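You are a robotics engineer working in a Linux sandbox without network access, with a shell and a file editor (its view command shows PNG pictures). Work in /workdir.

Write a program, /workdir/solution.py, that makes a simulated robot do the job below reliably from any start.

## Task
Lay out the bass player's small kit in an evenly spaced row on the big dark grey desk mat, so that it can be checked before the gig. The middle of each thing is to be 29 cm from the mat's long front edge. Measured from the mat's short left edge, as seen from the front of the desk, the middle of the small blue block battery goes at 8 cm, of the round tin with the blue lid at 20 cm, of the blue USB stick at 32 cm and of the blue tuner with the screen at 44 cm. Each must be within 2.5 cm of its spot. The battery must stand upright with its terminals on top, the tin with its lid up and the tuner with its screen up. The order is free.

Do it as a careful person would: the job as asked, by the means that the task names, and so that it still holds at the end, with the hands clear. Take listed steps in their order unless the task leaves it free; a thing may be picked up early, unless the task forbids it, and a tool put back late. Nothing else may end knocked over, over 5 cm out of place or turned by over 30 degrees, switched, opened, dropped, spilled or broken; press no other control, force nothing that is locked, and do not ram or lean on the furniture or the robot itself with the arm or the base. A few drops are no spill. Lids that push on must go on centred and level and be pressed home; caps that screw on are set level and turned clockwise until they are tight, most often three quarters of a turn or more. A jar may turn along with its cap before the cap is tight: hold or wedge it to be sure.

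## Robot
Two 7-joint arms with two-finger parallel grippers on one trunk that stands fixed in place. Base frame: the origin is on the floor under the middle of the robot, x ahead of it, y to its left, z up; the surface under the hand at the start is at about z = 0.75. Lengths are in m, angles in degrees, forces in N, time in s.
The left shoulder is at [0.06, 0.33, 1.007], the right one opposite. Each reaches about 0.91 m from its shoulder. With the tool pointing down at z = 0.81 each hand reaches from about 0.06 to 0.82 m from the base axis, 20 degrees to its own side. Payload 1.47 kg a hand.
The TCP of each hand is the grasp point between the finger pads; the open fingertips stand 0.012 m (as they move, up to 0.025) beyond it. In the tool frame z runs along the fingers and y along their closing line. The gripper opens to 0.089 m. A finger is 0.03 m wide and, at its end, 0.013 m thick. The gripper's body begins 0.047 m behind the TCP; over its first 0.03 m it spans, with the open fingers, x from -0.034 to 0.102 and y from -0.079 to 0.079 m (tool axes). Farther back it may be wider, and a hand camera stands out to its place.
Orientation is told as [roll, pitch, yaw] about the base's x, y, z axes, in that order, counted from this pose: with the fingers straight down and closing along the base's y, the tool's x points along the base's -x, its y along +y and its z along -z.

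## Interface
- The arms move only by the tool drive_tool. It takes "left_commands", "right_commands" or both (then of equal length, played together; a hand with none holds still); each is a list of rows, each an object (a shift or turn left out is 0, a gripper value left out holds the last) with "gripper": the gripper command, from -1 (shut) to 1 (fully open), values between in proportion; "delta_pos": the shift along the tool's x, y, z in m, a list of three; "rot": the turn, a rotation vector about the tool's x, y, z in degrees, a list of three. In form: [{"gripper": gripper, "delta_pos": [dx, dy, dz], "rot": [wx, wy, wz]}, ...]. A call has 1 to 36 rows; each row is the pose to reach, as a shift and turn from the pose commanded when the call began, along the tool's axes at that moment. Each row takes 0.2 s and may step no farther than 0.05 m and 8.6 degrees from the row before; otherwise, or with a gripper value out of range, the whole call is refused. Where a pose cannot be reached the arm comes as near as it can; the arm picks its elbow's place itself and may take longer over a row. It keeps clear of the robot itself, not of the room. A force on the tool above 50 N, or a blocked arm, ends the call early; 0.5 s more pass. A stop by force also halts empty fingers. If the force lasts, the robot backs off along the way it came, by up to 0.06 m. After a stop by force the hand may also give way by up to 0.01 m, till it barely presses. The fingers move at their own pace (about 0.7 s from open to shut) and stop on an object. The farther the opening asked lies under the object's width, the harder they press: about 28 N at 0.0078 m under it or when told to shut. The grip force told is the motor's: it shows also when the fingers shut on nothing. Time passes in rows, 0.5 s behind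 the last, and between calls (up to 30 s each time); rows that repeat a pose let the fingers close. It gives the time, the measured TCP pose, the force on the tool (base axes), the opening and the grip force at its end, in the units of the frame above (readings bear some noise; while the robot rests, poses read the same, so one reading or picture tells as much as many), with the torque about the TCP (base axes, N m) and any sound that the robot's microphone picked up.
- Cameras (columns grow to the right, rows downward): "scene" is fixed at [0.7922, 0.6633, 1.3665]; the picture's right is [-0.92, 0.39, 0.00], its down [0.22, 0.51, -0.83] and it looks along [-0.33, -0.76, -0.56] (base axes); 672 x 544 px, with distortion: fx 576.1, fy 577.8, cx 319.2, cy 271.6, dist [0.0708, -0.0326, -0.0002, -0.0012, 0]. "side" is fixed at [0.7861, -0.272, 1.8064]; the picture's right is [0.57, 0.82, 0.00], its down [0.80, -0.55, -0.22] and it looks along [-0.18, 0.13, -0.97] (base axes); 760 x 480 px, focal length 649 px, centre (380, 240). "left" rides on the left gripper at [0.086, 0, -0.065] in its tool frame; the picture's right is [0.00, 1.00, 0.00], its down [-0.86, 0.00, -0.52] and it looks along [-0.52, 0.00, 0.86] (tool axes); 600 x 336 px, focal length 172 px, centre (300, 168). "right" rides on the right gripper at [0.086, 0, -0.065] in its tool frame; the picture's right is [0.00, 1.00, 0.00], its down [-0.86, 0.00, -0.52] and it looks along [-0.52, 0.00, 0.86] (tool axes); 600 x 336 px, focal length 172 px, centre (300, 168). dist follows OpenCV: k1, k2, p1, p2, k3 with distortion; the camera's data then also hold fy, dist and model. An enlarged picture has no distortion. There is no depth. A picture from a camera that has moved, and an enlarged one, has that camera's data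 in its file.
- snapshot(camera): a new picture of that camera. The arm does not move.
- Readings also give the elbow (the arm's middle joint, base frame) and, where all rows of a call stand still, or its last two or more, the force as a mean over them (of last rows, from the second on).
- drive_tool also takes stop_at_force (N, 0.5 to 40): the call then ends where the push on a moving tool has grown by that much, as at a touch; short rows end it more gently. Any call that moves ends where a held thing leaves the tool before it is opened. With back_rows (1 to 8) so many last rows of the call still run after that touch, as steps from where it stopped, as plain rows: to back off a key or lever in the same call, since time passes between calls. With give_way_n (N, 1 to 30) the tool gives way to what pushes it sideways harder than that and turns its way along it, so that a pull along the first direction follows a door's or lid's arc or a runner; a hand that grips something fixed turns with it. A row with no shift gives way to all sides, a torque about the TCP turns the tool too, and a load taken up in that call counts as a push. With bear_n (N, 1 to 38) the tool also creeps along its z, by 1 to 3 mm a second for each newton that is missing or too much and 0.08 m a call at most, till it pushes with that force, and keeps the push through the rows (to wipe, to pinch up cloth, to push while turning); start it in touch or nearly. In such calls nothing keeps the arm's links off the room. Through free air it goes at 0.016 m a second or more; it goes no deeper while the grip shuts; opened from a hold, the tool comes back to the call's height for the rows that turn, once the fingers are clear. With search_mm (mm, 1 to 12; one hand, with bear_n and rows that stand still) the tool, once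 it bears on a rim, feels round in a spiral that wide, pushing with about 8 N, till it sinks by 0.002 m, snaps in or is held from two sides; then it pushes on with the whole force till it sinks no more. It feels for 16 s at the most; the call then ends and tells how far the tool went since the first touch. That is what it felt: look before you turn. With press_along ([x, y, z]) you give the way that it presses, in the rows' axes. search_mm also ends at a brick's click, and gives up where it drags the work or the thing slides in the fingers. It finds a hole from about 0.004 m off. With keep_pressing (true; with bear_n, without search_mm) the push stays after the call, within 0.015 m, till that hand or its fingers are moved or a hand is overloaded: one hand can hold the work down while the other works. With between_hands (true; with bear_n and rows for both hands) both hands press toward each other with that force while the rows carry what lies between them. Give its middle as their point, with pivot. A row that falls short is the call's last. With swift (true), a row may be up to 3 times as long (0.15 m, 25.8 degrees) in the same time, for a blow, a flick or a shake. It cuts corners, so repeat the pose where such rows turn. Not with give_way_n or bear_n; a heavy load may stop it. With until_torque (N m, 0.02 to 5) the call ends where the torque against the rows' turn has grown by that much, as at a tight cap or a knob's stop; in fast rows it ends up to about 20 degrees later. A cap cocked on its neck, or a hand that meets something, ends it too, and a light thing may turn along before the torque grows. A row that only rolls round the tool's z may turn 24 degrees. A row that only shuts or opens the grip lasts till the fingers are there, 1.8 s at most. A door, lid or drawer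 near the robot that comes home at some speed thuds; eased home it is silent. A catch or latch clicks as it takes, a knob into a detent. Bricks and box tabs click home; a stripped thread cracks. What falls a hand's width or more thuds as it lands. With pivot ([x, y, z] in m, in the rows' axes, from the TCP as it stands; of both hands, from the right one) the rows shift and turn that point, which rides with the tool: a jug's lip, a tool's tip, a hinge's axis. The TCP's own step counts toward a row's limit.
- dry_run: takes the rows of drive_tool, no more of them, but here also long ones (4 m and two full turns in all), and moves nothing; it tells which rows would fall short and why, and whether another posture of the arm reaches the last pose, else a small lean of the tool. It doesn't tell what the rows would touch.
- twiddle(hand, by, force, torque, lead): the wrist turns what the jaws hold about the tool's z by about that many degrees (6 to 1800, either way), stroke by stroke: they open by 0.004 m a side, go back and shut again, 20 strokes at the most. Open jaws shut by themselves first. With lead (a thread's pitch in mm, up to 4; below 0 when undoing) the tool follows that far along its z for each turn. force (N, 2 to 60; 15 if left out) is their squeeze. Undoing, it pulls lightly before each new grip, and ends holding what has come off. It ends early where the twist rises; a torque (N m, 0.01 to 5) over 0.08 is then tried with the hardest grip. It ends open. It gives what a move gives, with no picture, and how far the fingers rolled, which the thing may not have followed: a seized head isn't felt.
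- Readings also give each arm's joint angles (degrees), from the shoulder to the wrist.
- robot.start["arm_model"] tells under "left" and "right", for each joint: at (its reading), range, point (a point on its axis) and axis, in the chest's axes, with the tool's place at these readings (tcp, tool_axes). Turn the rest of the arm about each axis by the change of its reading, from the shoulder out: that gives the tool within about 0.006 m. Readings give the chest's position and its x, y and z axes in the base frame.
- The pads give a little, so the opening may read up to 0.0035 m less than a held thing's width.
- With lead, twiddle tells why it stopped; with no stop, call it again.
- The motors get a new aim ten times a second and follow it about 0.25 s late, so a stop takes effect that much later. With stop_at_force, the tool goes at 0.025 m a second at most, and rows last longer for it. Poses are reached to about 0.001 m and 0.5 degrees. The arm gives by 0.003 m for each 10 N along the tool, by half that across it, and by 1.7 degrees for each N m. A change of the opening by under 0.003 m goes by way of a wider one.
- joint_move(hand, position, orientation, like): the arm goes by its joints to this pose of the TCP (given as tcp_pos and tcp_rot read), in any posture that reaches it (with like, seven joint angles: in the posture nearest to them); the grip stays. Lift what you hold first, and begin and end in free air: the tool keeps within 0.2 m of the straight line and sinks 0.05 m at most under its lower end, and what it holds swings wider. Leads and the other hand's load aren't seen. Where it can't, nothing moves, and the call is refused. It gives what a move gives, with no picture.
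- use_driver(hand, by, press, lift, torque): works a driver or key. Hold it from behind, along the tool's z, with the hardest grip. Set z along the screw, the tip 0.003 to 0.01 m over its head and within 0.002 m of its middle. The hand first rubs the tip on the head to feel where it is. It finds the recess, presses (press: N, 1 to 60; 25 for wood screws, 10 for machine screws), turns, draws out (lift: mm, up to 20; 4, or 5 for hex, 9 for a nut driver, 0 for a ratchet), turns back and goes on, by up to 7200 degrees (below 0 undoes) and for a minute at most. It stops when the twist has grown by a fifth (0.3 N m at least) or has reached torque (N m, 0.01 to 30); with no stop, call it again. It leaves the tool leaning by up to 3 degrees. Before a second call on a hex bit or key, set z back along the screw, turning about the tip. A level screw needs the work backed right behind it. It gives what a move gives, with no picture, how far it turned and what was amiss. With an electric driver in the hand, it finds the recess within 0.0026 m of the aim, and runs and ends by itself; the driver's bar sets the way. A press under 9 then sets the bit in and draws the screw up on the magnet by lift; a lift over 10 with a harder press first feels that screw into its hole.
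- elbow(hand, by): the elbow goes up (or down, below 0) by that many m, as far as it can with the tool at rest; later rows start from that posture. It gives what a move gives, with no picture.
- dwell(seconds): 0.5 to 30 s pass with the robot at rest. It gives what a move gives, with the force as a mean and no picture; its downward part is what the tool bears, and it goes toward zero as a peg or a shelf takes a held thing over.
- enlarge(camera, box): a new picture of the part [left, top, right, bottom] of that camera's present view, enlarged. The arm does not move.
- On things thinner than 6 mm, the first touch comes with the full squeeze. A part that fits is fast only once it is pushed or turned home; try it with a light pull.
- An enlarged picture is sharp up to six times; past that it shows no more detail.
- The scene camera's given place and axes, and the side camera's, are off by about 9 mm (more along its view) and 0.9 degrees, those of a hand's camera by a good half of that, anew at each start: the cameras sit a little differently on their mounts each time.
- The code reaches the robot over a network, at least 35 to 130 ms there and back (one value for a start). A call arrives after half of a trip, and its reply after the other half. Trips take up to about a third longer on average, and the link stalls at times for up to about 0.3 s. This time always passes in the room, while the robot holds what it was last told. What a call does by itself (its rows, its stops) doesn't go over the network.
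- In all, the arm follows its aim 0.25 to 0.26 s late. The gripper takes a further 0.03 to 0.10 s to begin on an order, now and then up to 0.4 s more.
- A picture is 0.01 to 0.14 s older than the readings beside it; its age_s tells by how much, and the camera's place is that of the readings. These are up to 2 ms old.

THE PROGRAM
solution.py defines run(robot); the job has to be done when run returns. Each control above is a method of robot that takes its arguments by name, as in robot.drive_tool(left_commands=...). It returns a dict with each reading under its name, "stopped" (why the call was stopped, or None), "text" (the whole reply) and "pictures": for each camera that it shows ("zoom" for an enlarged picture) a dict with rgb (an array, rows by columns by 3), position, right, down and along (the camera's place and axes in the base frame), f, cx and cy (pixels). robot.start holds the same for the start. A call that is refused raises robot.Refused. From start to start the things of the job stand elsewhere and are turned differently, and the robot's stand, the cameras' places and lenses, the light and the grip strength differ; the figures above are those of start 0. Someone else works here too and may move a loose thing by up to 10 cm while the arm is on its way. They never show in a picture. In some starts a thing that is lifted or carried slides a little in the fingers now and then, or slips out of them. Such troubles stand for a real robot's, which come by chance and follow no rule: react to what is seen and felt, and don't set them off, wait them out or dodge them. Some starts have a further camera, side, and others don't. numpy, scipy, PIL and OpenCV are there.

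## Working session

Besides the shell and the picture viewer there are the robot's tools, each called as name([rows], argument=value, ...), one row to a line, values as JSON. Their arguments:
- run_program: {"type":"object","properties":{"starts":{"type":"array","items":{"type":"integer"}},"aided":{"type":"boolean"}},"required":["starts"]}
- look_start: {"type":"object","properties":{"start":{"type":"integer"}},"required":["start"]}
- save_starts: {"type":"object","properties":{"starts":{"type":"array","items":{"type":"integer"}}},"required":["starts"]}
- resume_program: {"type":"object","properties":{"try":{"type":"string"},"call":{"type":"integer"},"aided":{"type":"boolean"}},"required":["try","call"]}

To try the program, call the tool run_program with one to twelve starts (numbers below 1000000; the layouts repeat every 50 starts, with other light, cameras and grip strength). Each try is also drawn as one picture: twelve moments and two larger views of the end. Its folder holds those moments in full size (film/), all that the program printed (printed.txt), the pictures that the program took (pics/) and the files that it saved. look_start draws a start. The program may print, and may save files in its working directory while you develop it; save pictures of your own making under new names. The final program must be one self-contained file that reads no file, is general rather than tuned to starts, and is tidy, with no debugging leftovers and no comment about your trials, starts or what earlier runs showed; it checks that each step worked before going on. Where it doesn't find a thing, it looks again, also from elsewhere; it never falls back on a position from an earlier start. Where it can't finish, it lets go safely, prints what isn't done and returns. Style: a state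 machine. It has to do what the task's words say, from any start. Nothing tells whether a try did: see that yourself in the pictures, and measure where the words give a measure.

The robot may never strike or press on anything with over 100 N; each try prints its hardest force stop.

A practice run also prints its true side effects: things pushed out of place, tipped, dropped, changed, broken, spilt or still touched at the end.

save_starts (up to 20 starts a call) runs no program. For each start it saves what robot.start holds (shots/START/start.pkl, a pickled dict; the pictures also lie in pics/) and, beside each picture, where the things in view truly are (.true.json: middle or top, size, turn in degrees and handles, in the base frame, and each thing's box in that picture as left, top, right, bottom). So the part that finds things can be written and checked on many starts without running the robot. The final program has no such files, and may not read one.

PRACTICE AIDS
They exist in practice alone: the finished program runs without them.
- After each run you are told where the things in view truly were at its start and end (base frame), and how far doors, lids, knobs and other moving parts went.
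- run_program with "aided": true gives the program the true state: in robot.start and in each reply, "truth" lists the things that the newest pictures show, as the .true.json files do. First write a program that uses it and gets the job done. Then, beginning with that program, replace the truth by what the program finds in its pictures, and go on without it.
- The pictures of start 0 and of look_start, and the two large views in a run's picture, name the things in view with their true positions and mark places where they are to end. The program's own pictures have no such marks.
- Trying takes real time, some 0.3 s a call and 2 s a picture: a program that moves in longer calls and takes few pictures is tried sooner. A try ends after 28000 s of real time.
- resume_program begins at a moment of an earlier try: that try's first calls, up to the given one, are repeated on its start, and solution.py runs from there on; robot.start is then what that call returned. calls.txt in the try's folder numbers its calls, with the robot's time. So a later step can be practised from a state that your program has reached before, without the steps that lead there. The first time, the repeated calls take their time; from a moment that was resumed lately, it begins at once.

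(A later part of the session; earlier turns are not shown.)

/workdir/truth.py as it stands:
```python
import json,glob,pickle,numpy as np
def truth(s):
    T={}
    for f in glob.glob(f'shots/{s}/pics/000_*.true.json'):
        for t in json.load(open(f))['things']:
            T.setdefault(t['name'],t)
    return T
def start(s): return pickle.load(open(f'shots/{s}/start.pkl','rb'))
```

View /workdir/v/scene_0.png

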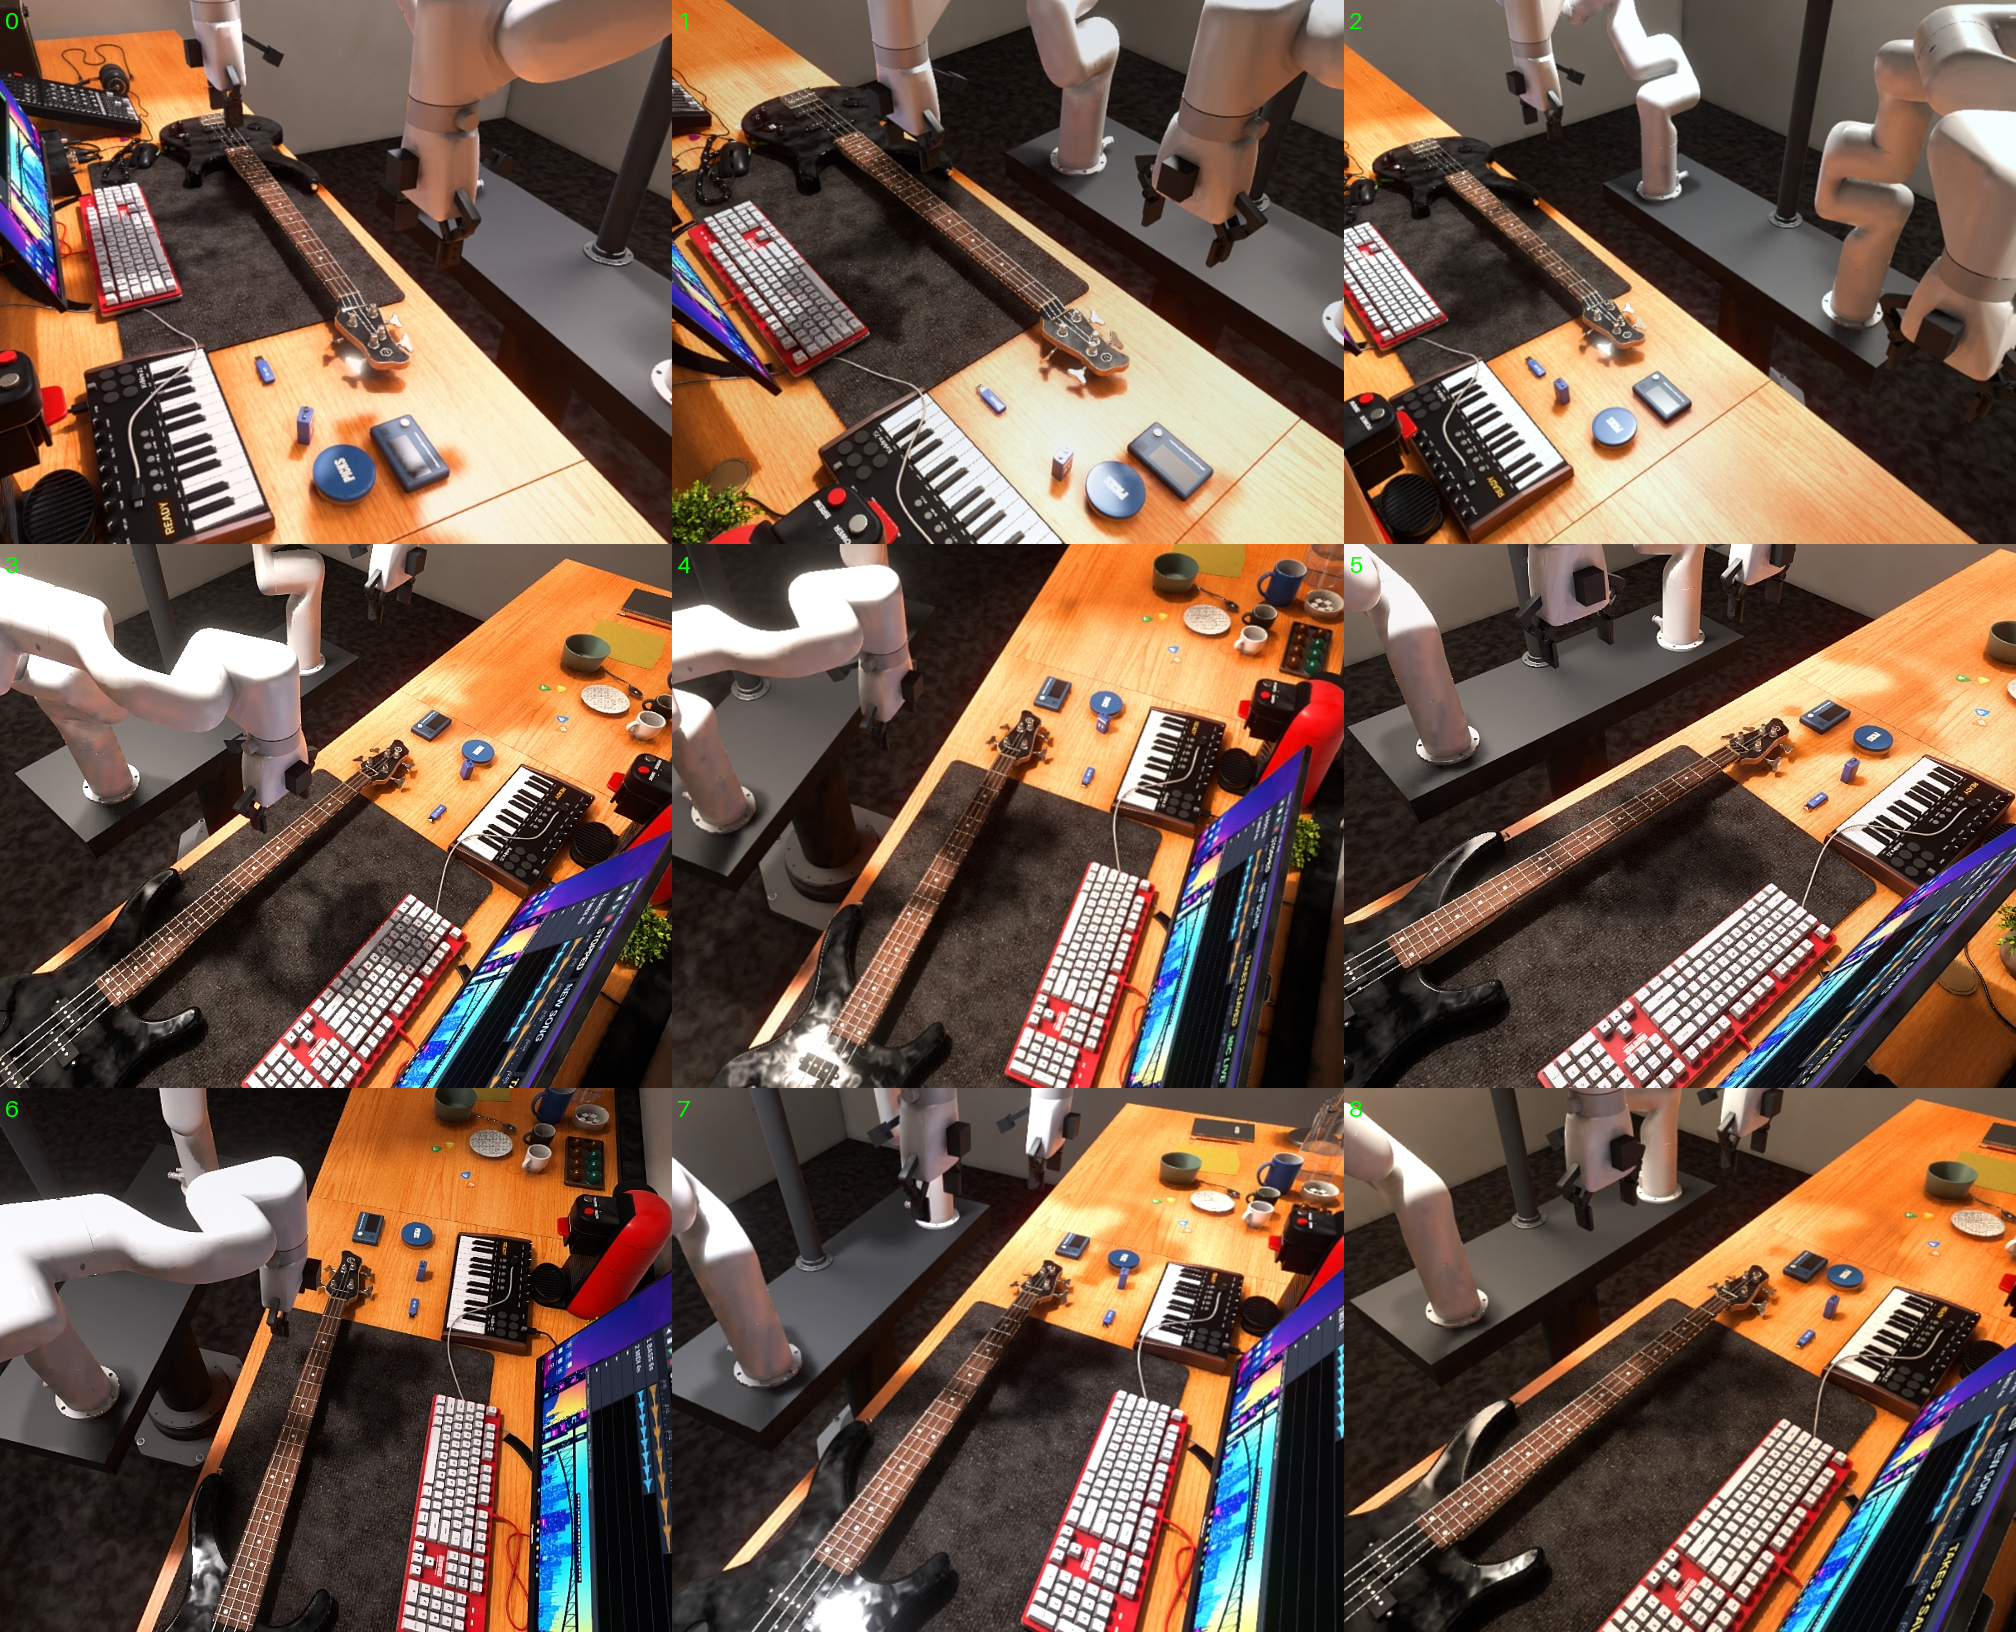

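View /workdir/v/left_0.png

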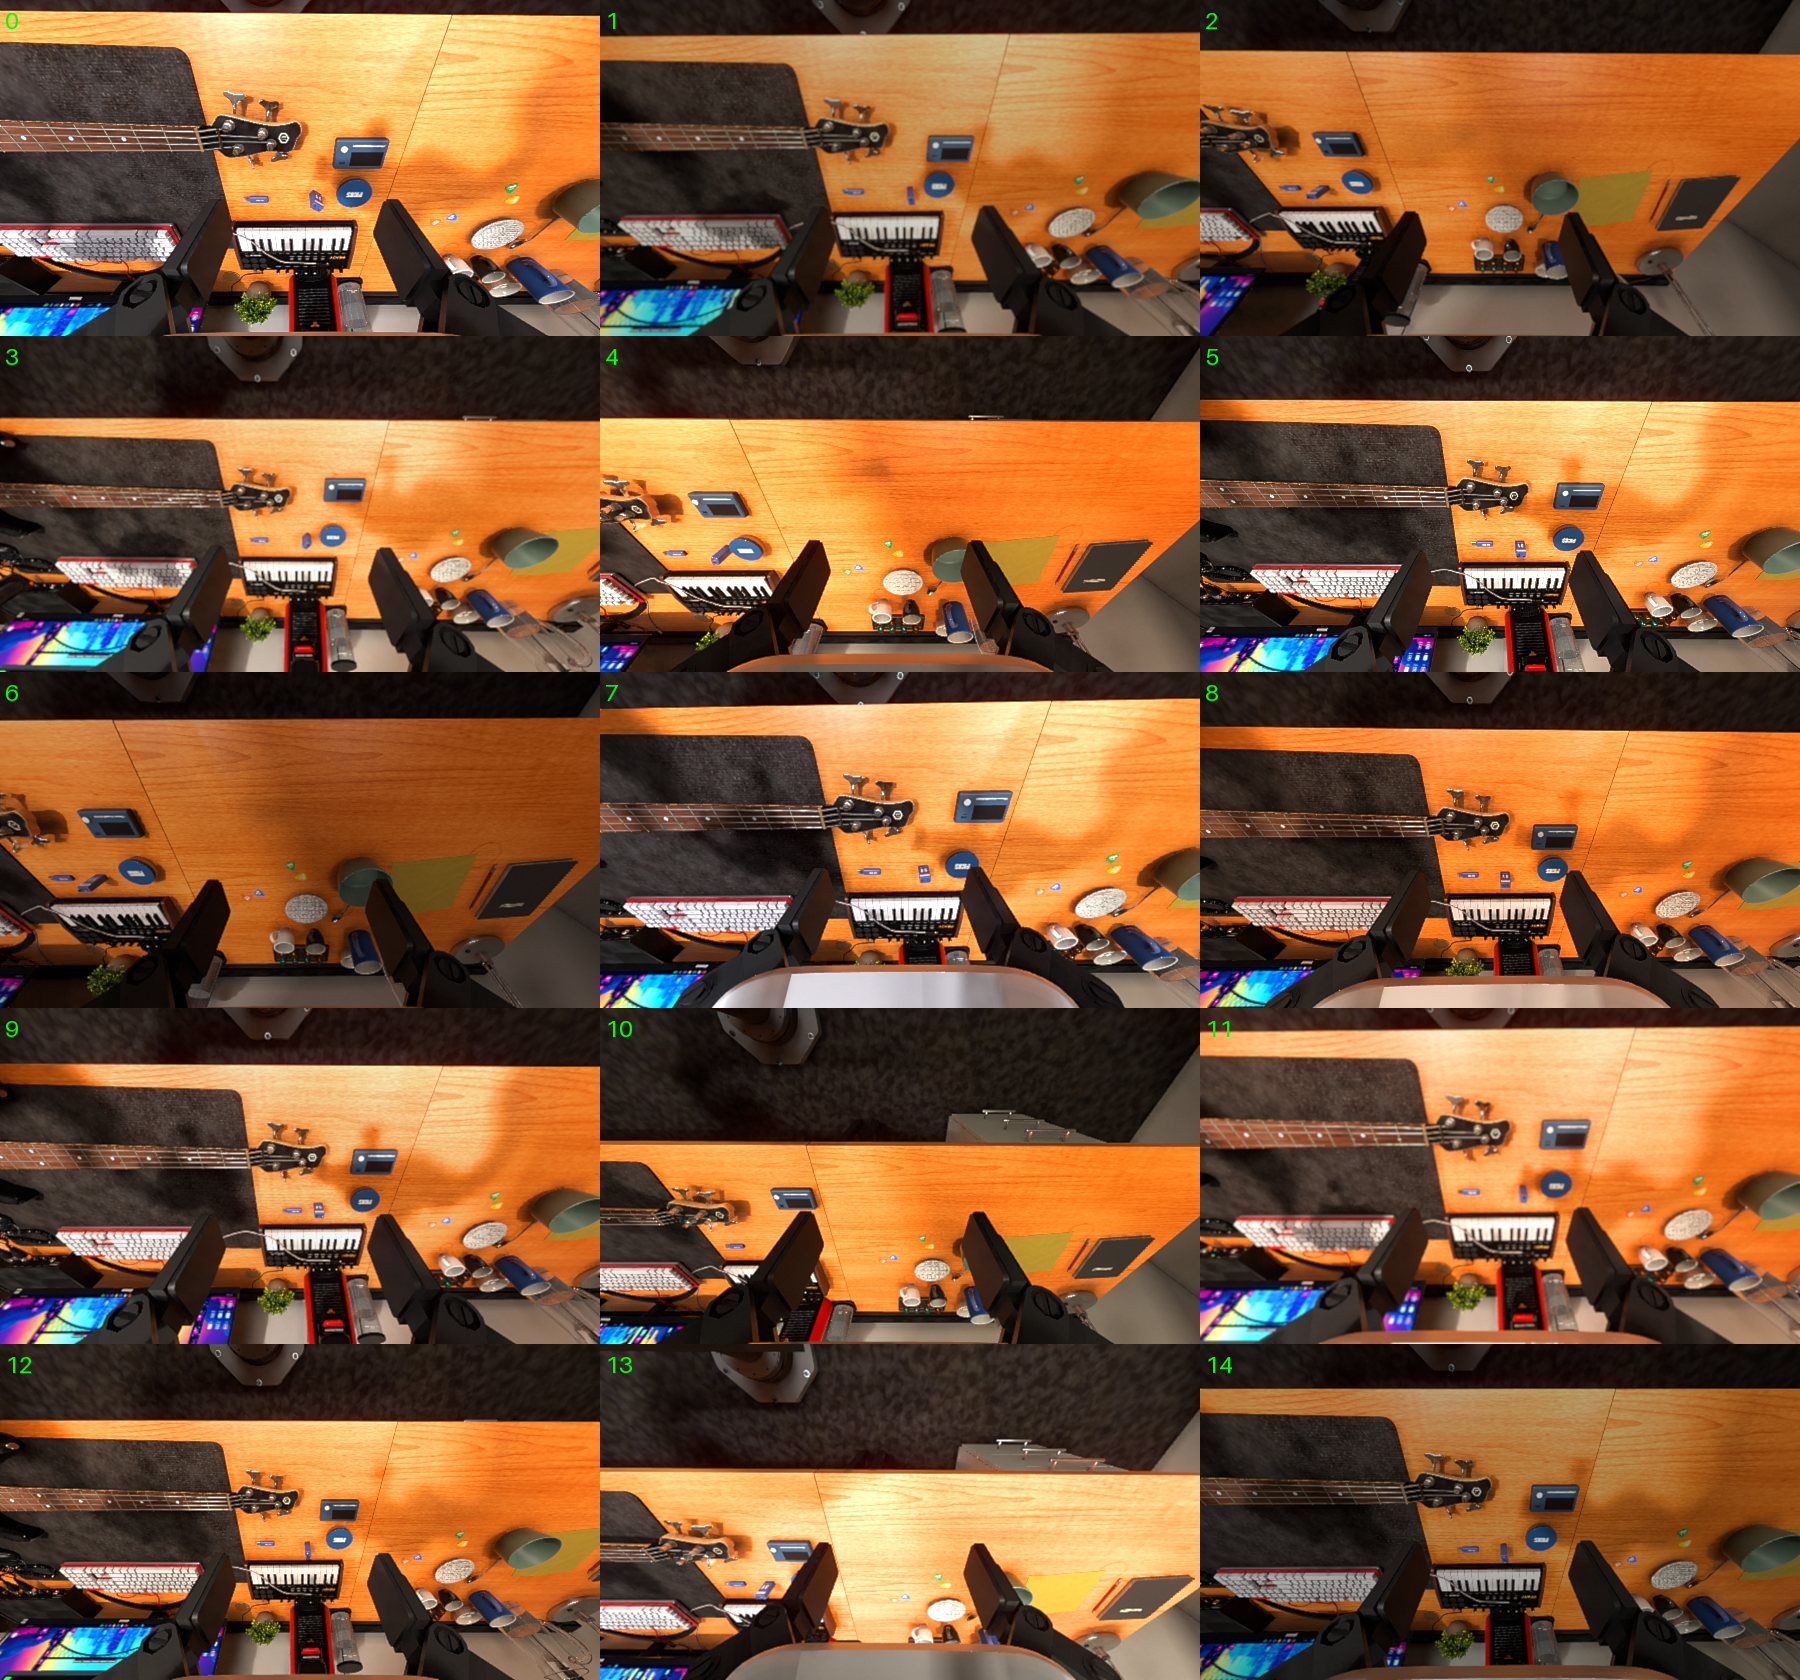

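```bash
cd /workdir; python3 -c "
from truth import *
np.set_printoptions(precision=3,suppress=True,linewidth=200)
R0=np.diag([-1,1,-1.])
for s in range(30):
    T=truth(s); S=start(s)
    o=[]
    for h in ['left','right']:
        p=S['pictures'][h]
        o+=[R0@(p['position']-S[h+'_tcp_pos']),R0@p['along']]
    print(s,*o,p['f'],'dist' in p)
for s in range(30):
    T=truth(s)
    if 'pick tin lid' in T: print(s,T['pick tin lid'],T['pick tin']); break
K={}
for s in range(30):
    T=truth(s); m=np.array(T['desk mat']['top'])-[.61,-.3,.755]
    for n,t in T.items():
        if 'key' in n or n in('pick','slop bowl'): K.setdefault(n,[]).append(np.array(t['centre'])-m)
for n in K: print(n,K[n][0],np.ptp(K[n],axis=0))
"
cat > rect.py <<'E'
import numpy as np, cv2
def project(p,P):
    d=np.asarray(P,float)-p['position']
    x=d@p['right'];y=d@p['down'];z=d@p['along']
    x=x/z;y=y/z
    if 'dist' in p:
        k1,k2,p1,p2,k3=p['dist']; r=x*x+y*y; g=1+k1*r+k2*r*r+k3*r**3
        x,y=x*g+2*p1*x*y+p2*(r+2*x*x),y*g+p1*(r+2*y*y)+2*p2*x*y
    return np.stack([p['cx']+p['f']*x,p['cy']+p.get('fy',p['f'])*y],-1)
def rect(p,x0,x1,y0,y1,res,z=.752):
    X,Y=np.meshgrid(np.arange(x1,x0,-res),np.arange(y1,y0,-res),indexing='ij')
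    uv=project(p,np.stack([X,Y,X*0+z],-1)).astype('f4')
    return cv2.remap(p['rgb'],uv[...,0],uv[...,1],cv2.INTER_CUBIC)
def grid(im,x0,x1,y0,y1,res,step=.05):
    im=im.copy()
    for x in np.arange(np.ceil(x0/step)*step,x1,step):
        r=int(round((x1-x)/res)); cv2.line(im,(0,r),(im.shape[1],r),(0,160,0),1); cv2.putText(im,'%.2f'%x,(0,r-2),0,.4,(0,255,0))
    for y in np.arange(np.ceil(y0/step)*step,y1,step):
        c=int(round((y1-y)/res)); cv2.line(im,(c,0),(c,im.shape[0]),(0,160,0),1); cv2.putText(im,'%.2f'%y,(c+2,12),0,.4,(0,255,0))
    return im
E
python3 -c "
from truth import *; from rect import *
from PIL import Image
S=start(0); b=(.25,.95,-.85,.5,.001)
im=rect(S['pictures']['side'],*b); im=(255*(im/255.)**.7).astype('u1')
Image.fromarray(grid(im,*b)).save('v/a.png')
"
```

```text
0 [ 0.086 -0.    -0.066] [-0.518  0.001  0.856] [ 0.086  0.001 -0.064] [-0.518  0.001  0.856] 171.7 False
1 [ 0.087 -0.    -0.065] [-0.518 -0.     0.855] [ 0.086 -0.    -0.064] [-0.519 -0.001  0.855] 171.7 False
2 [ 0.087 -0.    -0.065] [-0.517 -0.001  0.856] [ 0.086 -0.    -0.064] [-0.517 -0.002  0.856] 171.7 False
3 [ 0.087  0.    -0.065] [-0.517 -0.     0.856] [ 0.087  0.    -0.064] [-0.517  0.     0.856] 171.7 False
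4 [ 0.086 -0.    -0.065] [-0.516 -0.001  0.857] [ 0.086 -0.    -0.064] [-0.515 -0.001  0.857] 171.7 False
5 [ 0.086 -0.    -0.066] [-0.517 -0.001  0.856] [ 0.086 -0.    -0.063] [-0.517 -0.001  0.856] 171.7 False
6 [ 0.087 -0.    -0.065] [-0.517 -0.001  0.856] [ 0.086 -0.    -0.064] [-0.518 -0.001  0.855] 171.7 False
7 [ 0.086 -0.    -0.066] [-0.517  0.002  0.856] [ 0.086 -0.    -0.064] [-0.517  0.002  0.856] 171.7 False
8 [ 0.086 -0.    -0.065] [-0.515 -0.002  0.857] [ 0.086  0.    -0.064] [-0.516 -0.002  0.856] 171.7 False
9 [ 0.086 -0.001 -0.065] [-0.517 -0.001  0.856] [ 0.086 -0.    -0.064] [-0.519 -0.002  0.855] 171.7 False
10 [ 0.087 -0.    -0.065] [-0.516  0.001  0.857] [ 0.086 -0.    -0.064] [-0.517  0.001  0.856] 171.7 False
11 [ 0.086 -0.    -0.065] [-0.517 -0.002  0.856] [ 0.087  0.    -0.064] [-0.518 -0.002  0.855] 171.7 False
12 [ 0.086  0.    -0.065] [-0.518 -0.001  0.855] [ 0.086  0.    -0.064] [-0.519 -0.001  0.855] 171.7 False
13 [ 0.086  0.    -0.065] [-0.517 -0.002  0.856] [ 0.087 -0.    -0.064] [-0.518 -0.002  0.855] 171.7 False
14 [ 0.087  0.    -0.065] [-0.516 -0.     0.857] [ 0.086 -0.    -0.064] [-0.516 -0.     0.856] 171.7 False
15 [ 0.086  0.    -0.065] [-0.517  0.001  0.856] [ 0.087 -0.    -0.064] [-0.518  0.     0.856] 171.7 False
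16 [ 0.086  0.    -0.066] [-0.516  0.001  0.857] [ 0.086  0.001 -0.064] [-0.516  0.001  0.857] 171.7 False
17 [ 0.085  0.    -0.062] [-0.517  0.002  0.856] [ 0.087 -0.    -0.064] [-0.518  0.002  0.856] 171.7 False
18 [ 0.087  0.    -0.065] [-0.516  0.001  0.856] [ 0.086 -0.001 -0.064] [-0.517  0.     0.856] 171.7 False
19 [ 0.086  0.    -0.065] [-0.516 -0.001  0.856] [ 0.087 -0.    -0.064] [-0.516  0.     0.856] 171.7 False
20 [ 0.087 -0.    -0.066] [-0.517 -0.002  0.856] [ 0.086 -0.    -0.064] [-0.517 -0.002  0.856] 171.7 False
21 [ 0.087  0.    -0.066] [-0.517 -0.     0.856] [ 0.086  0.    -0.064] [-0.518 -0.001  0.856] 171.7 False
22 [ 0.087  0.    -0.065] [-0.517  0.001  0.856] [ 0.087 -0.    -0.064] [-0.517  0.     0.856] 171.7 False
23 [ 0.086 -0.    -0.065] [-0.518 -0.001  0.856] [ 0.086 -0.    -0.064] [-0.519 -0.002  0.855] 171.7 False
24 [ 0.087  0.001 -0.065] [-0.516 -0.001  0.856] [ 0.086 -0.001 -0.064] [-0.516 -0.     0.856] 171.7 False
25 [ 0.086 -0.    -0.065] [-0.517 -0.001  0.856] [ 0.086  0.001 -0.064] [-0.517 -0.002  0.856] 171.7 False
26 [ 0.086 -0.    -0.066] [-0.517  0.     0.856] [ 0.086  0.001 -0.064] [-0.517  0.     0.856] 171.7 False
27 [ 0.086  0.    -0.065] [-0.518 -0.     0.856] [ 0.086  0.    -0.064] [-0.518 -0.001  0.855] 171.7 False
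28 [ 0.087 -0.    -0.065] [-0.518 -0.001  0.855] [ 0.086 -0.    -0.064] [-0.517 -0.     0.856] 171.7 False
29 [ 0.087 -0.    -0.065] [-0.516 -0.002  0.856] [ 0.086 -0.    -0.064] [-0.517 -0.001  0.856] 171.7 False
5 {'name': 'pick tin lid', 'centre': [0.65, 0.32, 0.769], 'size': [0.077, 0.077, 0.008], 'yaw': -90.0, 'tilt': 0, 'foot_top_z': [0.765, 0.773], 'box': [462, 413, 499, 452]} {'name': 'pick tin', 'centre': [0.65, 0.32, 0.76], 'size': [0.07, 0.07, 0.02], 'yaw': -90.0, 'tilt': 0, 'foot_top_z': [0.75, 0.77]}
a tuning key [0.419 0.101 0.773] [0. 0. 0.]
d tuning key [0.506 0.112 0.773] [0. 0. 0.]
e tuning key [0.408 0.049 0.773] [0. 0. 0.]
g tuning key [0.519 0.057 0.773] [0. 0. 0.]
alt key [ 0.719 -0.233  0.782] [0.    0.001 0.   ]
system key [ 0.719 -0.209  0.782] [0. 0. 0.]
pick [0.601 0.635 0.751] [0. 0. 0.]
slop bowl [0.62  0.805 0.779] [0. 0. 0.]
second alt key [ 0.719 -0.375  0.782] [0. 0. 0.]
b key [ 0.738 -0.302  0.782] [0. 0. 0.]
n key [ 0.738 -0.321  0.782] [0. 0. 0.]
treble f piano key [0.742 0.084 0.777] [0. 0. 0.]
treble d piano key [0.742 0.12  0.777] [0. 0. 0.]
bass a piano key [0.741 0.175 0.777] [0. 0. 0.]
bass b piano key [0.741 0.155 0.777] [0.    0.001 0.   ]
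bass g piano key [0.74  0.195 0.777] [0. 0. 0.]
treble c piano key [0.742 0.14  0.777] [0. 0. 0.]
control key [ 0.719 -0.185  0.782] [0. 0. 0.]
v key [ 0.738 -0.283  0.782] [0. 0. 0.]
bass e piano key [0.741 0.23  0.777] [0. 0. 0.]
```

View /workdir/v/a.png

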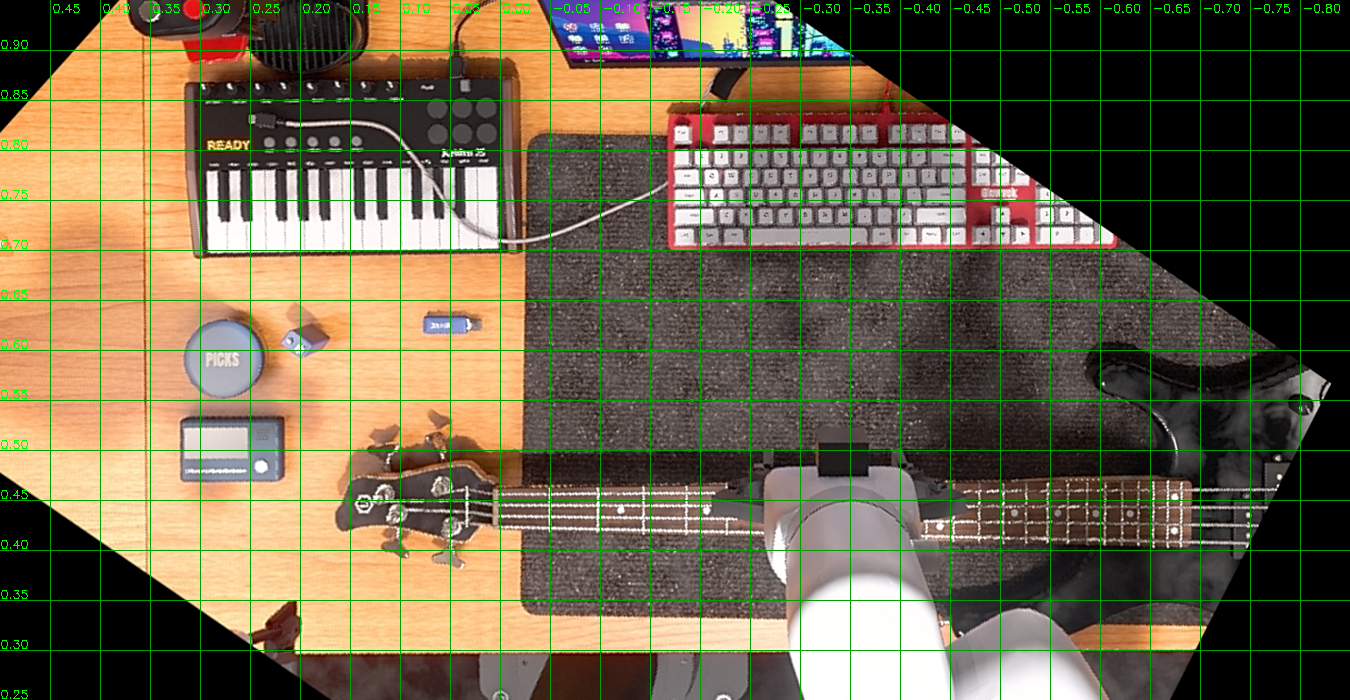

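```bash
cd /workdir; mkdir -p dev; cat > dev/base.py <<'E'
import numpy as np, pickle
from scipy.spatial.transform import Rotation as Rot
R0=np.diag([-1.,1,-1])
def ori(yaw,lean=0): return Rot.from_euler('z',yaw,degrees=True).as_matrix()@Rot.from_euler('y',lean,degrees=True).as_matrix()@R0
class Arms:
    def __init__(s,robot): s.r=robot; s.last=robot.start; s.n=0
    def pose(s,h): return np.array(s.last[h+'_tcp_pos']),Rot.from_euler('xyz',s.last[h+'_tcp_rot'],degrees=True).as_matrix()@R0
    def rows(s,h,p,R,gap=None,step=.04,n=None):
        p0,Ra=s.pose(h); R=Ra if R is None else R
        d=Ra.T@(np.array(p)-p0); w=Rot.from_matrix(Ra.T@R).as_rotvec(degrees=True)
        n=n or int(max(1,np.ceil(np.linalg.norm(d)/step),np.ceil(np.linalg.norm(w)/8)))
        rows=[dict(delta_pos=(d*i/n).tolist(),rot=(w*i/n).tolist()) for i in range(1,n+1)]
        if gap is not None:
            for r in rows: r['gripper']=float(np.clip(gap/.089*2-1,-1,1))
        return rows
    def go(s,h,p,R=None,gap=None,step=.04,hold=0,**k):
        rows=s.rows(h,p,R,gap,step); rows+=[rows[-1]]*hold
        s.last=s.r.drive_tool(**{h+'_commands':rows},**k); return s.last
    def show(s,h,tag=''):
        L=s.last; print(tag,L['clock'],L['stopped'],L[h+'_tcp_pos'],L[h+'_tcp_rot'],'F',L[h+'_contact_force'],'gap',L[h+'_finger_gap'],L[h+'_grip_force'],L[h+'_joint angles'])
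    def save(s,tag,pic):
        pickle.dump(dict(pic=pic,last={k:v for k,v in s.last.items() if k!='pictures'}),open('%02d_%s.pkl'%(s.n,tag),'wb')); s.n+=1
E
cat dev/base.py - > solution.py <<'E'
def run(robot):
    A=Arms(robot); h='left'
    r=A.go(h,[.45,.2,1.0],ori(0)); print(r['text']); print({k:type(v) for k,v in r.items()},list(r['pictures']))
    r=robot.snapshot(camera='left'); print(r['text']); print(list(r),list(r['pictures']))
    r=robot.enlarge(camera='left',box=[200,100,400,236]); print(r['text']); print({k:(v if k!='rgb' else v.shape) for k,v in r['pictures']['zoom'].items()})
    r=robot.enlarge(camera='left',box=[0,0,600,336]); print({k:(v if k!='rgb' else v.shape) for k,v in r['pictures']['zoom'].items()})
    r=robot.enlarge(camera='left',box=[250,100,300,200]); print({k:(v if k!='rgb' else v.shape) for k,v in r['pictures']['zoom'].items()})
    for p,R in [([.73,.05,.775],ori(90)),([.73,.05,.775],ori(90,15)),([.73,.05,.775],ori(90,-15)),([.76,.33,.775],ori(90)),([.78,.33,.775],ori(90)),([.79,.33,.775],ori(90)),([.5,.3,.775],ori(-90))]:
        r=robot.dry_run(left_commands=A.rows(h,p,R,n=1)); print(p,r['text'],[k for k in r])
    A.go(h,[.45,.42,.83],ori(20)); A.show(h)
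    for g in [.089,.075,.06,.04,.025,.012,0]:
        A.go(h,[.45,.42,.79],gap=g,hold=4); A.show(h,'above')
        A.go(h,[.45,.42,.755],stop_at_force=2,step=.003); A.show(h,'touch')
    print(A.last['text'])
    A.go(h,[.45,.42,.85],gap=.089)
    A.go(h,[.55,.27,.90],ori(90)); A.show(h)
    r=robot.enlarge(camera='left',box=[150,50,450,250])
E
```

```text
(no output)
```

run_program(starts=[0], aided=true)

```text
start 0: the program ran to its end; ended at 35 s after 30 calls; force stops 0; side effects: none; picture: runs/003_start0/film.png
truly, at the start (base frame, m): block battery middle [0.618, 0.188, 0.774], turned -127.0 degrees; desk mat top [0.61, -0.3, 0.755], turned -90.0 degrees; pick tin middle [0.6, 0.27, 0.76], turned -90.0 degrees; usb stick middle [0.63, 0.05, 0.754], turned -90.0 degrees; chromatic tuner middle [0.508, 0.268, 0.758], turned -90.0 degrees; a tuning key middle [0.419, 0.101, 0.773], turned to -0.0 degrees (shut 0.0, open 540.0); d tuning key middle [0.506, 0.112, 0.773], turned to 0.0 degrees (shut 0.0, open 540.0); tuner power button middle [0.494, 0.234, 0.77], slid to -0.0 (shut 0.0, open 0.002); e tuning key middle [0.408, 0.049, 0.773], turned to -0.0 degrees (shut 0.0, open 540.0); g tuning key middle [0.519, 0.057, 0.773], turned to 0.0 degrees (shut 0.0, open 540.0); g string middle [0.479, -0.439, 0.81], slid to 0.0 (shut 0.0, open 0.002); d string middle [0.465, -0.44, 0.81], slid to 0.0 (shut 0.0, open 0.002); a string middle [0.451, -0.441, 0.81], slid to -0.0 (shut 0.0, open 0.002); e string middle [0.436, -0.442, 0.81], slid to -0.0 (shut 0.0, open 0.002); space bar middle [0.719, -0.304, 0.782], slid to -0.0 (shut 0.0, open 0.004); ribbed desk mat middle [0.572, -0.421, 0.752], turned -91.0 degrees
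truly, at the end (base frame, m): block battery middle [0.618, 0.188, 0.774], turned -127.0 degrees; desk mat top [0.61, -0.3, 0.755], turned -90.0 degrees; pick tin middle [0.6, 0.27, 0.76], turned -90.0 degrees; usb stick middle [0.63, 0.05, 0.754], turned -90.0 degrees; chromatic tuner middle [0.508, 0.268, 0.758], turned -90.0 degrees; pick tin lid middle [0.6, 0.27, 0.769], turned -90.0 degrees; tuner power button middle [0.494, 0.234, 0.77], slid to -0.0 (shut 0.0, open 0.002); d tuning key middle [0.506, 0.112, 0.773], turned to 0.0 degrees (shut 0.0, open 540.0); bass c piano key middle [0.741, 0.271, 0.777], slid to -0.0 (shut 0.0, open 0.006); bass d piano key middle [0.741, 0.251, 0.777], slid to -0.0 (shut 0.0, open 0.006); bass e piano key middle [0.741, 0.231, 0.777], slid to -0.0 (shut 0.0, open 0.006); bass f piano key middle [0.74, 0.215, 0.777], slid to -0.0 (shut 0.0, open 0.006); bass g piano key middle [0.74, 0.195, 0.777], slid to -0.0 (shut 0.0, open 0.006); bass c sharp piano key middle [0.761, 0.262, 0.781], slid to -0.0 (shut 0.0, open 0.006); bass d sharp piano key middle [0.761, 0.24, 0.781], slid to -0.0 (shut 0.0, open 0.006); bass a piano key middle [0.741, 0.175, 0.777], slid to -0.0 (shut 0.0, open 0.006)
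truly, parts that move: a tuning key turns from 0 (shut) to 540 (open) degrees: -0 at the start, -0 to -0 on the way, -0 at the end; d tuning key turns from 0 (shut) to 540 (open) degrees: 0 at the start, 0 to 0 on the way, 0 at the end; tuner power button slides from 0 (shut) to 2 (open) mm: -0 at the start, -0 to -0 on the way, -0 at the end; e tuning key turns from 0 (shut) to 540 (open) degrees: -0 at the start, -0 to -0 on the way, -0 at the end; g tuning key turns from 0 (shut) to 540 (open) degrees: 0 at the start, 0 to 0 on the way, 0 at the end; g string slides from 0 (shut) to 2 (open) mm: 0 at the start, 0 to 0 on the way, 0 at the end; d string slides from 0 (shut) to 2 (open) mm: 0 at the start, 0 to 0 on the way, 0 at the end; a string slides from 0 (shut) to 2 (open) mm: -0 at the start, -0 to -0 on the way, -0 at the end
the row's line, as far along as the tool got [0.4496, 0.4201, 0.7742] [0.0, 0.1, 19.9] F [0.3, -0.1, 1.1] gap 0.0394 0.0 [-2.3, 9.0, -10.3, 143.5, 3.5, 27.8, -175.7]
above 22.5 None [0.4507, 0.4194, 0.7911] [0.0, 0.2, 19.9] F [0.2, 0.7, 1.9] gap 0.0247 0.0 [-2.1, 6.3, -10.5, 143.0, 2.2, 31.0, -174.6]
touch 24.5 stopped in row 7 (left hand): the force on the tool changed by as much as was asked; the commanded pose now lies on the row's line, as far along as the tool got [0.4505, 0.4197, 0.7752] [0.0, 0.2, 19.9] F [0.7, -1.3, -0.3] gap 0.0247 0.1 [-2.5, 8.9, -10.1, 143.3, 3.3, 28.2, -175.5]
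above 26.1 None [0.4494, 0.4196, 0.7904] [0.0, 0.2, 19.9] F [0.2, -0.3, 0.4] gap 0.0115 0.0 [-2.4, 6.2, -10.4, 143.3, 2.2, 30.9, -174.7]
touch 28.0 stopped in row 7 (left hand): the force on the tool changed by as much as was asked; the commanded pose now lies on the row's line, as far along as the tool got [0.4507, 0.4194, 0.7753] [0.0, 0.2, 19.9] F [0.0, 0.7, 0.6] gap 0.0115 0.0 [-2.6, 8.9, -9.9, 143.2, 3.3, 28.2, -175.4]
above 29.6 None [0.449, 0.4202, 0.7899] [0.0, 0.2, 19.9] F [0.2, -0.5, -0.2] gap 0.0 22.6 [-2.6, 6.3, -10.2, 143.3, 2.2, 30.7, -174.8]
touch 31.7 stopped in row 8 (left hand): the force on the tool changed by as much as was asked; the commanded pose now lies on the row's line, as far along as the tool got [0.449, 0.4215, 0.7744] [0.0, 0.2, 19.9] F [-0.7, 0.4, 2.2] gap 0.0 22.6 [-3.1, 8.9, -9.8, 143.5, 3.2, 28.0, -175.7]
clock: 31.7
left_tcp_pos: [0.449, 0.4215, 0.7744]
left_tcp_rot: [0.0, 0.2, 19.9]
left_contact_force: [-0.7, 0.4, 2.2]
left_ft_torque: [0.0, 0.0, 0.02]
left_finger_gap: 0.0
left_grip_force: 22.6
left_joint angles: [-3.1, 8.9, -9.8, 143.5, 3.2, 28.0, -175.7]
left_elbow: [0.1552, 0.344, 1.2875]
right_tcp_pos: [0.5595, -0.3141, 1.0244]
right_tcp_rot: [0.0, 0.0, 0.0]
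right_contact_force: [-0.5, -0.8, -0.9]
right_ft_torque: [-0.07, 0.05, 0.0]
right_finger_gap: 0.0887
right_grip_force: 0.1
right_joint angles: [109.9, -40.9, -83.6, 99.9, -40.7, 86.7, -148.9]
right_elbow: [0.1734, -0.4898, 1.2328]
left joints allow a turn about the tool's z of: [0.0, -360.0]
chest position: [0.0001, 0.0, 1.0071]
chest axes: [[1.0, 0.0, 0.0], [0.0, 1.0, 0.0], [0.0, 0.0, 1.0]]
stopped in row 8 (left hand): the force on the tool changed by as much as was asked; the commanded pose now lies on the row's line, as far along as the tool got
 35.1 None [0.5539, 0.2707, 0.8984] [0.3, -0.1, 90.0] F [0.1, -0.2, -0.3] gap 0.0891 0.1 [8.4, 9.8, -1.6, 116.7, 0.2, 53.8, -83.2]
```

```bash
cd /workdir; ls -R runs/003_start0 | head -40; cut -c1-330 runs/003_start0/printed.txt | grep -v -E '^(right_|chest|left_)' | sed 's/stopped in row.*got//' | head -60; cat runs/003_start0/calls.txt | cut -c1-120 | head -12
```

```text
runs/003_start0:
calls.txt
film
film.png
pics
printed.txt
solution.py

runs/003_start0/film:
00_0s.png
01_7s.png
02_7s.png
03_14s.png
04_19s.png
05_19s.png
06_25s.png
07_25s.png
08_30s.png
09_35s.png
10_35s.png
11_35s.png

runs/003_start0/pics:
000_left.json
000_left.png
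000_right.json
000_right.png
000_scene.json
000_scene.png
000_side.json
000_side.png
002_left.json
002_left.png
003_zoom.json
003_zoom.png
004_zoom.json
004_zoom.png
005_zoom.json
005_zoom.png
036_zoom.json
clock: 1.0
left joints allow a turn about the tool's z of: [20.0, -340.0]
{'stopped': <class 'NoneType'>, 'text': <class 'str'>, 'clock': <class 'float'>, 'left_tcp_pos': <class 'list'>, 'left_tcp_rot': <class 'list'>, 'left_contact_force': <class 'list'>, 'left_ft_torque': <class 'list'>, 'left_finger_gap': <class 'float'>, 'left_grip_force': <class 'float'>, 'left_joint angles': <class 'list'>, 'lef
taken
['stopped', 'text', 'taken', 'truth', 'pictures'] ['left']
2.47 times; it has an f, cx and cy of its own
{'position': array([0.365 , 0.2001, 1.0648]), 'right': array([1.e-04, 1.e+00, 6.e-04]), 'down': array([ 8.558e-01, -3.000e-04,  5.174e-01]), 'along': array([ 5.174e-01,  4.000e-04, -8.558e-01]), 'f': 424.2, 'cx': 300.0, 'cy': 168.0, 'age_s': 0.018, 'rgb': (336, 600, 3)}
{'position': array([0.365 , 0.2   , 1.0648]), 'right': array([0.e+00, 1.e+00, 9.e-04]), 'down': array([ 8.558e-01, -4.000e-04,  5.174e-01]), 'along': array([ 5.174e-01,  7.000e-04, -8.558e-01]), 'f': 171.7, 'cx': 300.0, 'cy': 168.0, 'age_s': 0.044, 'rgb': (336, 600, 3)}
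{'position': array([0.365 , 0.1999, 1.0647]), 'right': array([1.0e-04, 1.0e+00, 1.1e-03]), 'down': array([ 8.558e-01, -6.000e-04,  5.174e-01]), 'along': array([ 0.5174,  0.0009, -0.8558]), 'f': 576.9, 'cx': 384.0, 'cy': 228.5, 'age_s': 0.048, 'rgb': (336, 600, 3)}
[0.73, 0.05, 0.775] every row is in reach ['stopped', 'text', 'every row is in reach', 'truth', 'pictures']
[0.73, 0.05, 0.775] every row is in reach ['stopped', 'text', 'every row is in reach', 'truth', 'pictures']
[0.73, 0.05, 0.775] left hand would fall short: row 1 (row 1: the arm is stretched; short by 0.028 m and 7.0 degrees; no clear posture reaches the last pose from here; it does with the tool turned by [0.0, -29.0, -8.0] degrees about the base axes) ['stopped', 'text', 'left hand would fall short', 'truth', 'pictures']
[0.76, 0.33, 0.775] every row is in reach ['stopped', 'text', 'every row is in reach', 'truth', 'pictures']
[0.78, 0.33, 0.775] every row is in reach ['stopped', 'text', 'every row is in reach', 'truth', 'pictures']
[0.79, 0.33, 0.775] left hand would fall short: row 1 (row 1: the arm is stretched; short by 0.004 m and 1.0 degrees; no clear posture reaches the last pose from here; it does with the tool turned by [0.0, -15.0, 0.0] degrees about the base axes) ['stopped', 'text', 'left hand would fall short', 'truth', 'pictures']
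[0.5, 0.3, 0.775] left hand would fall short: row 1 (row 1: joint 7 at its end (1 is at the shoulder); short by 0.089 m and 33.0 degrees; another posture of the arm reaches the last pose) ['stopped', 'text', 'left hand would fall short', 'truth', 'pictures']
 4.4 None [0.4527, 0.4209, 0.8322] [0.1, 0.1, 19.9] F [0.4, 0.0, 0.5] gap 0.0888 0.1 [21.8, 0.4, -34.7, 141.3, 0.3, 38.5, -173.3]
above 6.9 None [0.4485, 0.4195, 0.7901] [0.1, 0.1, 19.9] F [0.2, -0.1, -0.6] gap 0.0888 0.2 [8.9, 6.4, -21.4, 143.6, 4.5, 30.7, -176.3]
touch 9.5  [0.4471, 0.4185, 0.7623] [0.0, 0.1, 19.9] F [-0.7, 0.1, -0.6] gap 0.0888 0.2 [-1.2, 10.7, -11.0, 144.1, 4.7, 25.6, -176.5]
above 11.1 None [0.4506, 0.4206, 0.791] [0.0, 0.1, 19.9] F [0.2, 0.7, -0.6] gap 0.0748 0.1 [-1.3, 6.3, -11.6, 143.1, 2.4, 30.9, -175.0]
touch 13.7  [0.4506, 0.4206, 0.7672] [0.0, 0.1, 19.9] F [0.1, 0.2, 0.1] gap 0.0748 0.0 [-2.0, 10.3, -10.6, 143.4, 4.2, 26.7, -176.3]
above 15.2 None [0.4484, 0.4208, 0.7894] [0.0, 0.1, 19.9] F [-0.4, -0.4, -0.6] gap 0.0603 0.2 [-1.8, 6.3, -11.1, 143.5, 2.4, 30.5, -175.0]
touch 17.4  [0.4507, 0.4198, 0.771] [0.0, 0.1, 19.9] F [-0.2, -0.6, -0.3] gap 0.0603 0.2 [-2.1, 9.7, -10.4, 143.3, 3.8, 27.4, -175.8]
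above 19.0 None [0.4483, 0.4194, 0.7903] [0.0, 0.1, 19.9] F [0.0, 0.5, -0.5] gap 0.0394 0.1 [-2.0, 6.0, -10.8, 143.6, 2.2, 30.6, -174.7]
touch 21.0  [0.4496, 0.4201, 0.7742] [0.0, 0.1, 19.9] F [0.3, -0.1, 1.1] gap 0.0394 0.0 [-2.3, 9.0, -10.3, 143.5, 3.5, 27.8, -175.7]
above 22.5 None [0.4507, 0.4194, 0.7911] [0.0, 0.2, 19.9] F [0.2, 0.7, 1.9] gap 0.0247 0.0 [-2.1, 6.3, -10.5, 143.0, 2.2, 31.0, -174.6]
touch 24.5  [0.4505, 0.4197, 0.7752] [0.0, 0.2, 19.9] F [0.7, -1.3, -0.3] gap 0.0247 0.1 [-2.5, 8.9, -10.1, 143.3, 3.3, 28.2, -175.5]
above 26.1 None [0.4494, 0.4196, 0.7904] [0.0, 0.2, 19.9] F [0.2, -0.3, 0.4] gap 0.0115 0.0 [-2.4, 6.2, -10.4, 143.3, 2.2, 30.9, -174.7]
touch 28.0  [0.4507, 0.4194, 0.7753] [0.0, 0.2, 19.9] F [0.0, 0.7, 0.6] gap 0.0115 0.0 [-2.6, 8.9, -9.9, 143.2, 3.3, 28.2, -175.4]
above 29.6 None [0.449, 0.4202, 0.7899] [0.0, 0.2, 19.9] F [0.2, -0.5, -0.2] gap 0.0 22.6 [-2.6, 6.3, -10.2, 143.3, 2.2, 30.7, -174.8]
touch 31.7  [0.449, 0.4215, 0.7744] [0.0, 0.2, 19.9] F [-0.7, 0.4, 2.2] gap 0.0 22.6 [-3.1, 8.9, -9.8, 143.5, 3.2, 28.0, -175.7]
clock: 31.7
left joints allow a turn about the tool's z of: [0.0, -360.0]

 35.1 None [0.5539, 0.2707, 0.8984] [0.3, -0.1, 90.0] F [0.1, -0.2, -0.3] gap 0.0891 0.1 [8.4, 9.8, -1.6, 116.7, 0.2, 53.8, -83.2]
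1 1.0 s drive_tool
2 1.1 s snapshot
3 1.1 s enlarge
4 1.2 s enlarge
5 1.3 s enlarge
6 1.4 s dry_run
7 1.4 s dry_run
8 1.4 s dry_run
9 1.5 s dry_run
10 1.6 s dry_run
11 1.6 s dry_run
12 1.7 s dry_run
```

```bash
cd /workdir; python3 -c "
from PIL import Image
M=Image.new('RGB',(1200,672))
for i,n in enumerate(['002_left','003_zoom','005_zoom','036_zoom']): M.paste(Image.open(f'runs/003_start0/pics/{n}.png'),(i%2*600,i//2*336))
M.save('v/a.png')"; cat runs/003_start0/pics/036_zoom.json
```

```text
{"position": [0.5546, 0.184, 0.9635], "right": [-1.0, 0.0008, 0.0052], "down": [0.0034, 0.854, 0.5203], "along": [-0.0041, 0.5203, -0.854], "f": 288.5, "cx": 300.0, "cy": 198.2, "age_s": 0.035}
```

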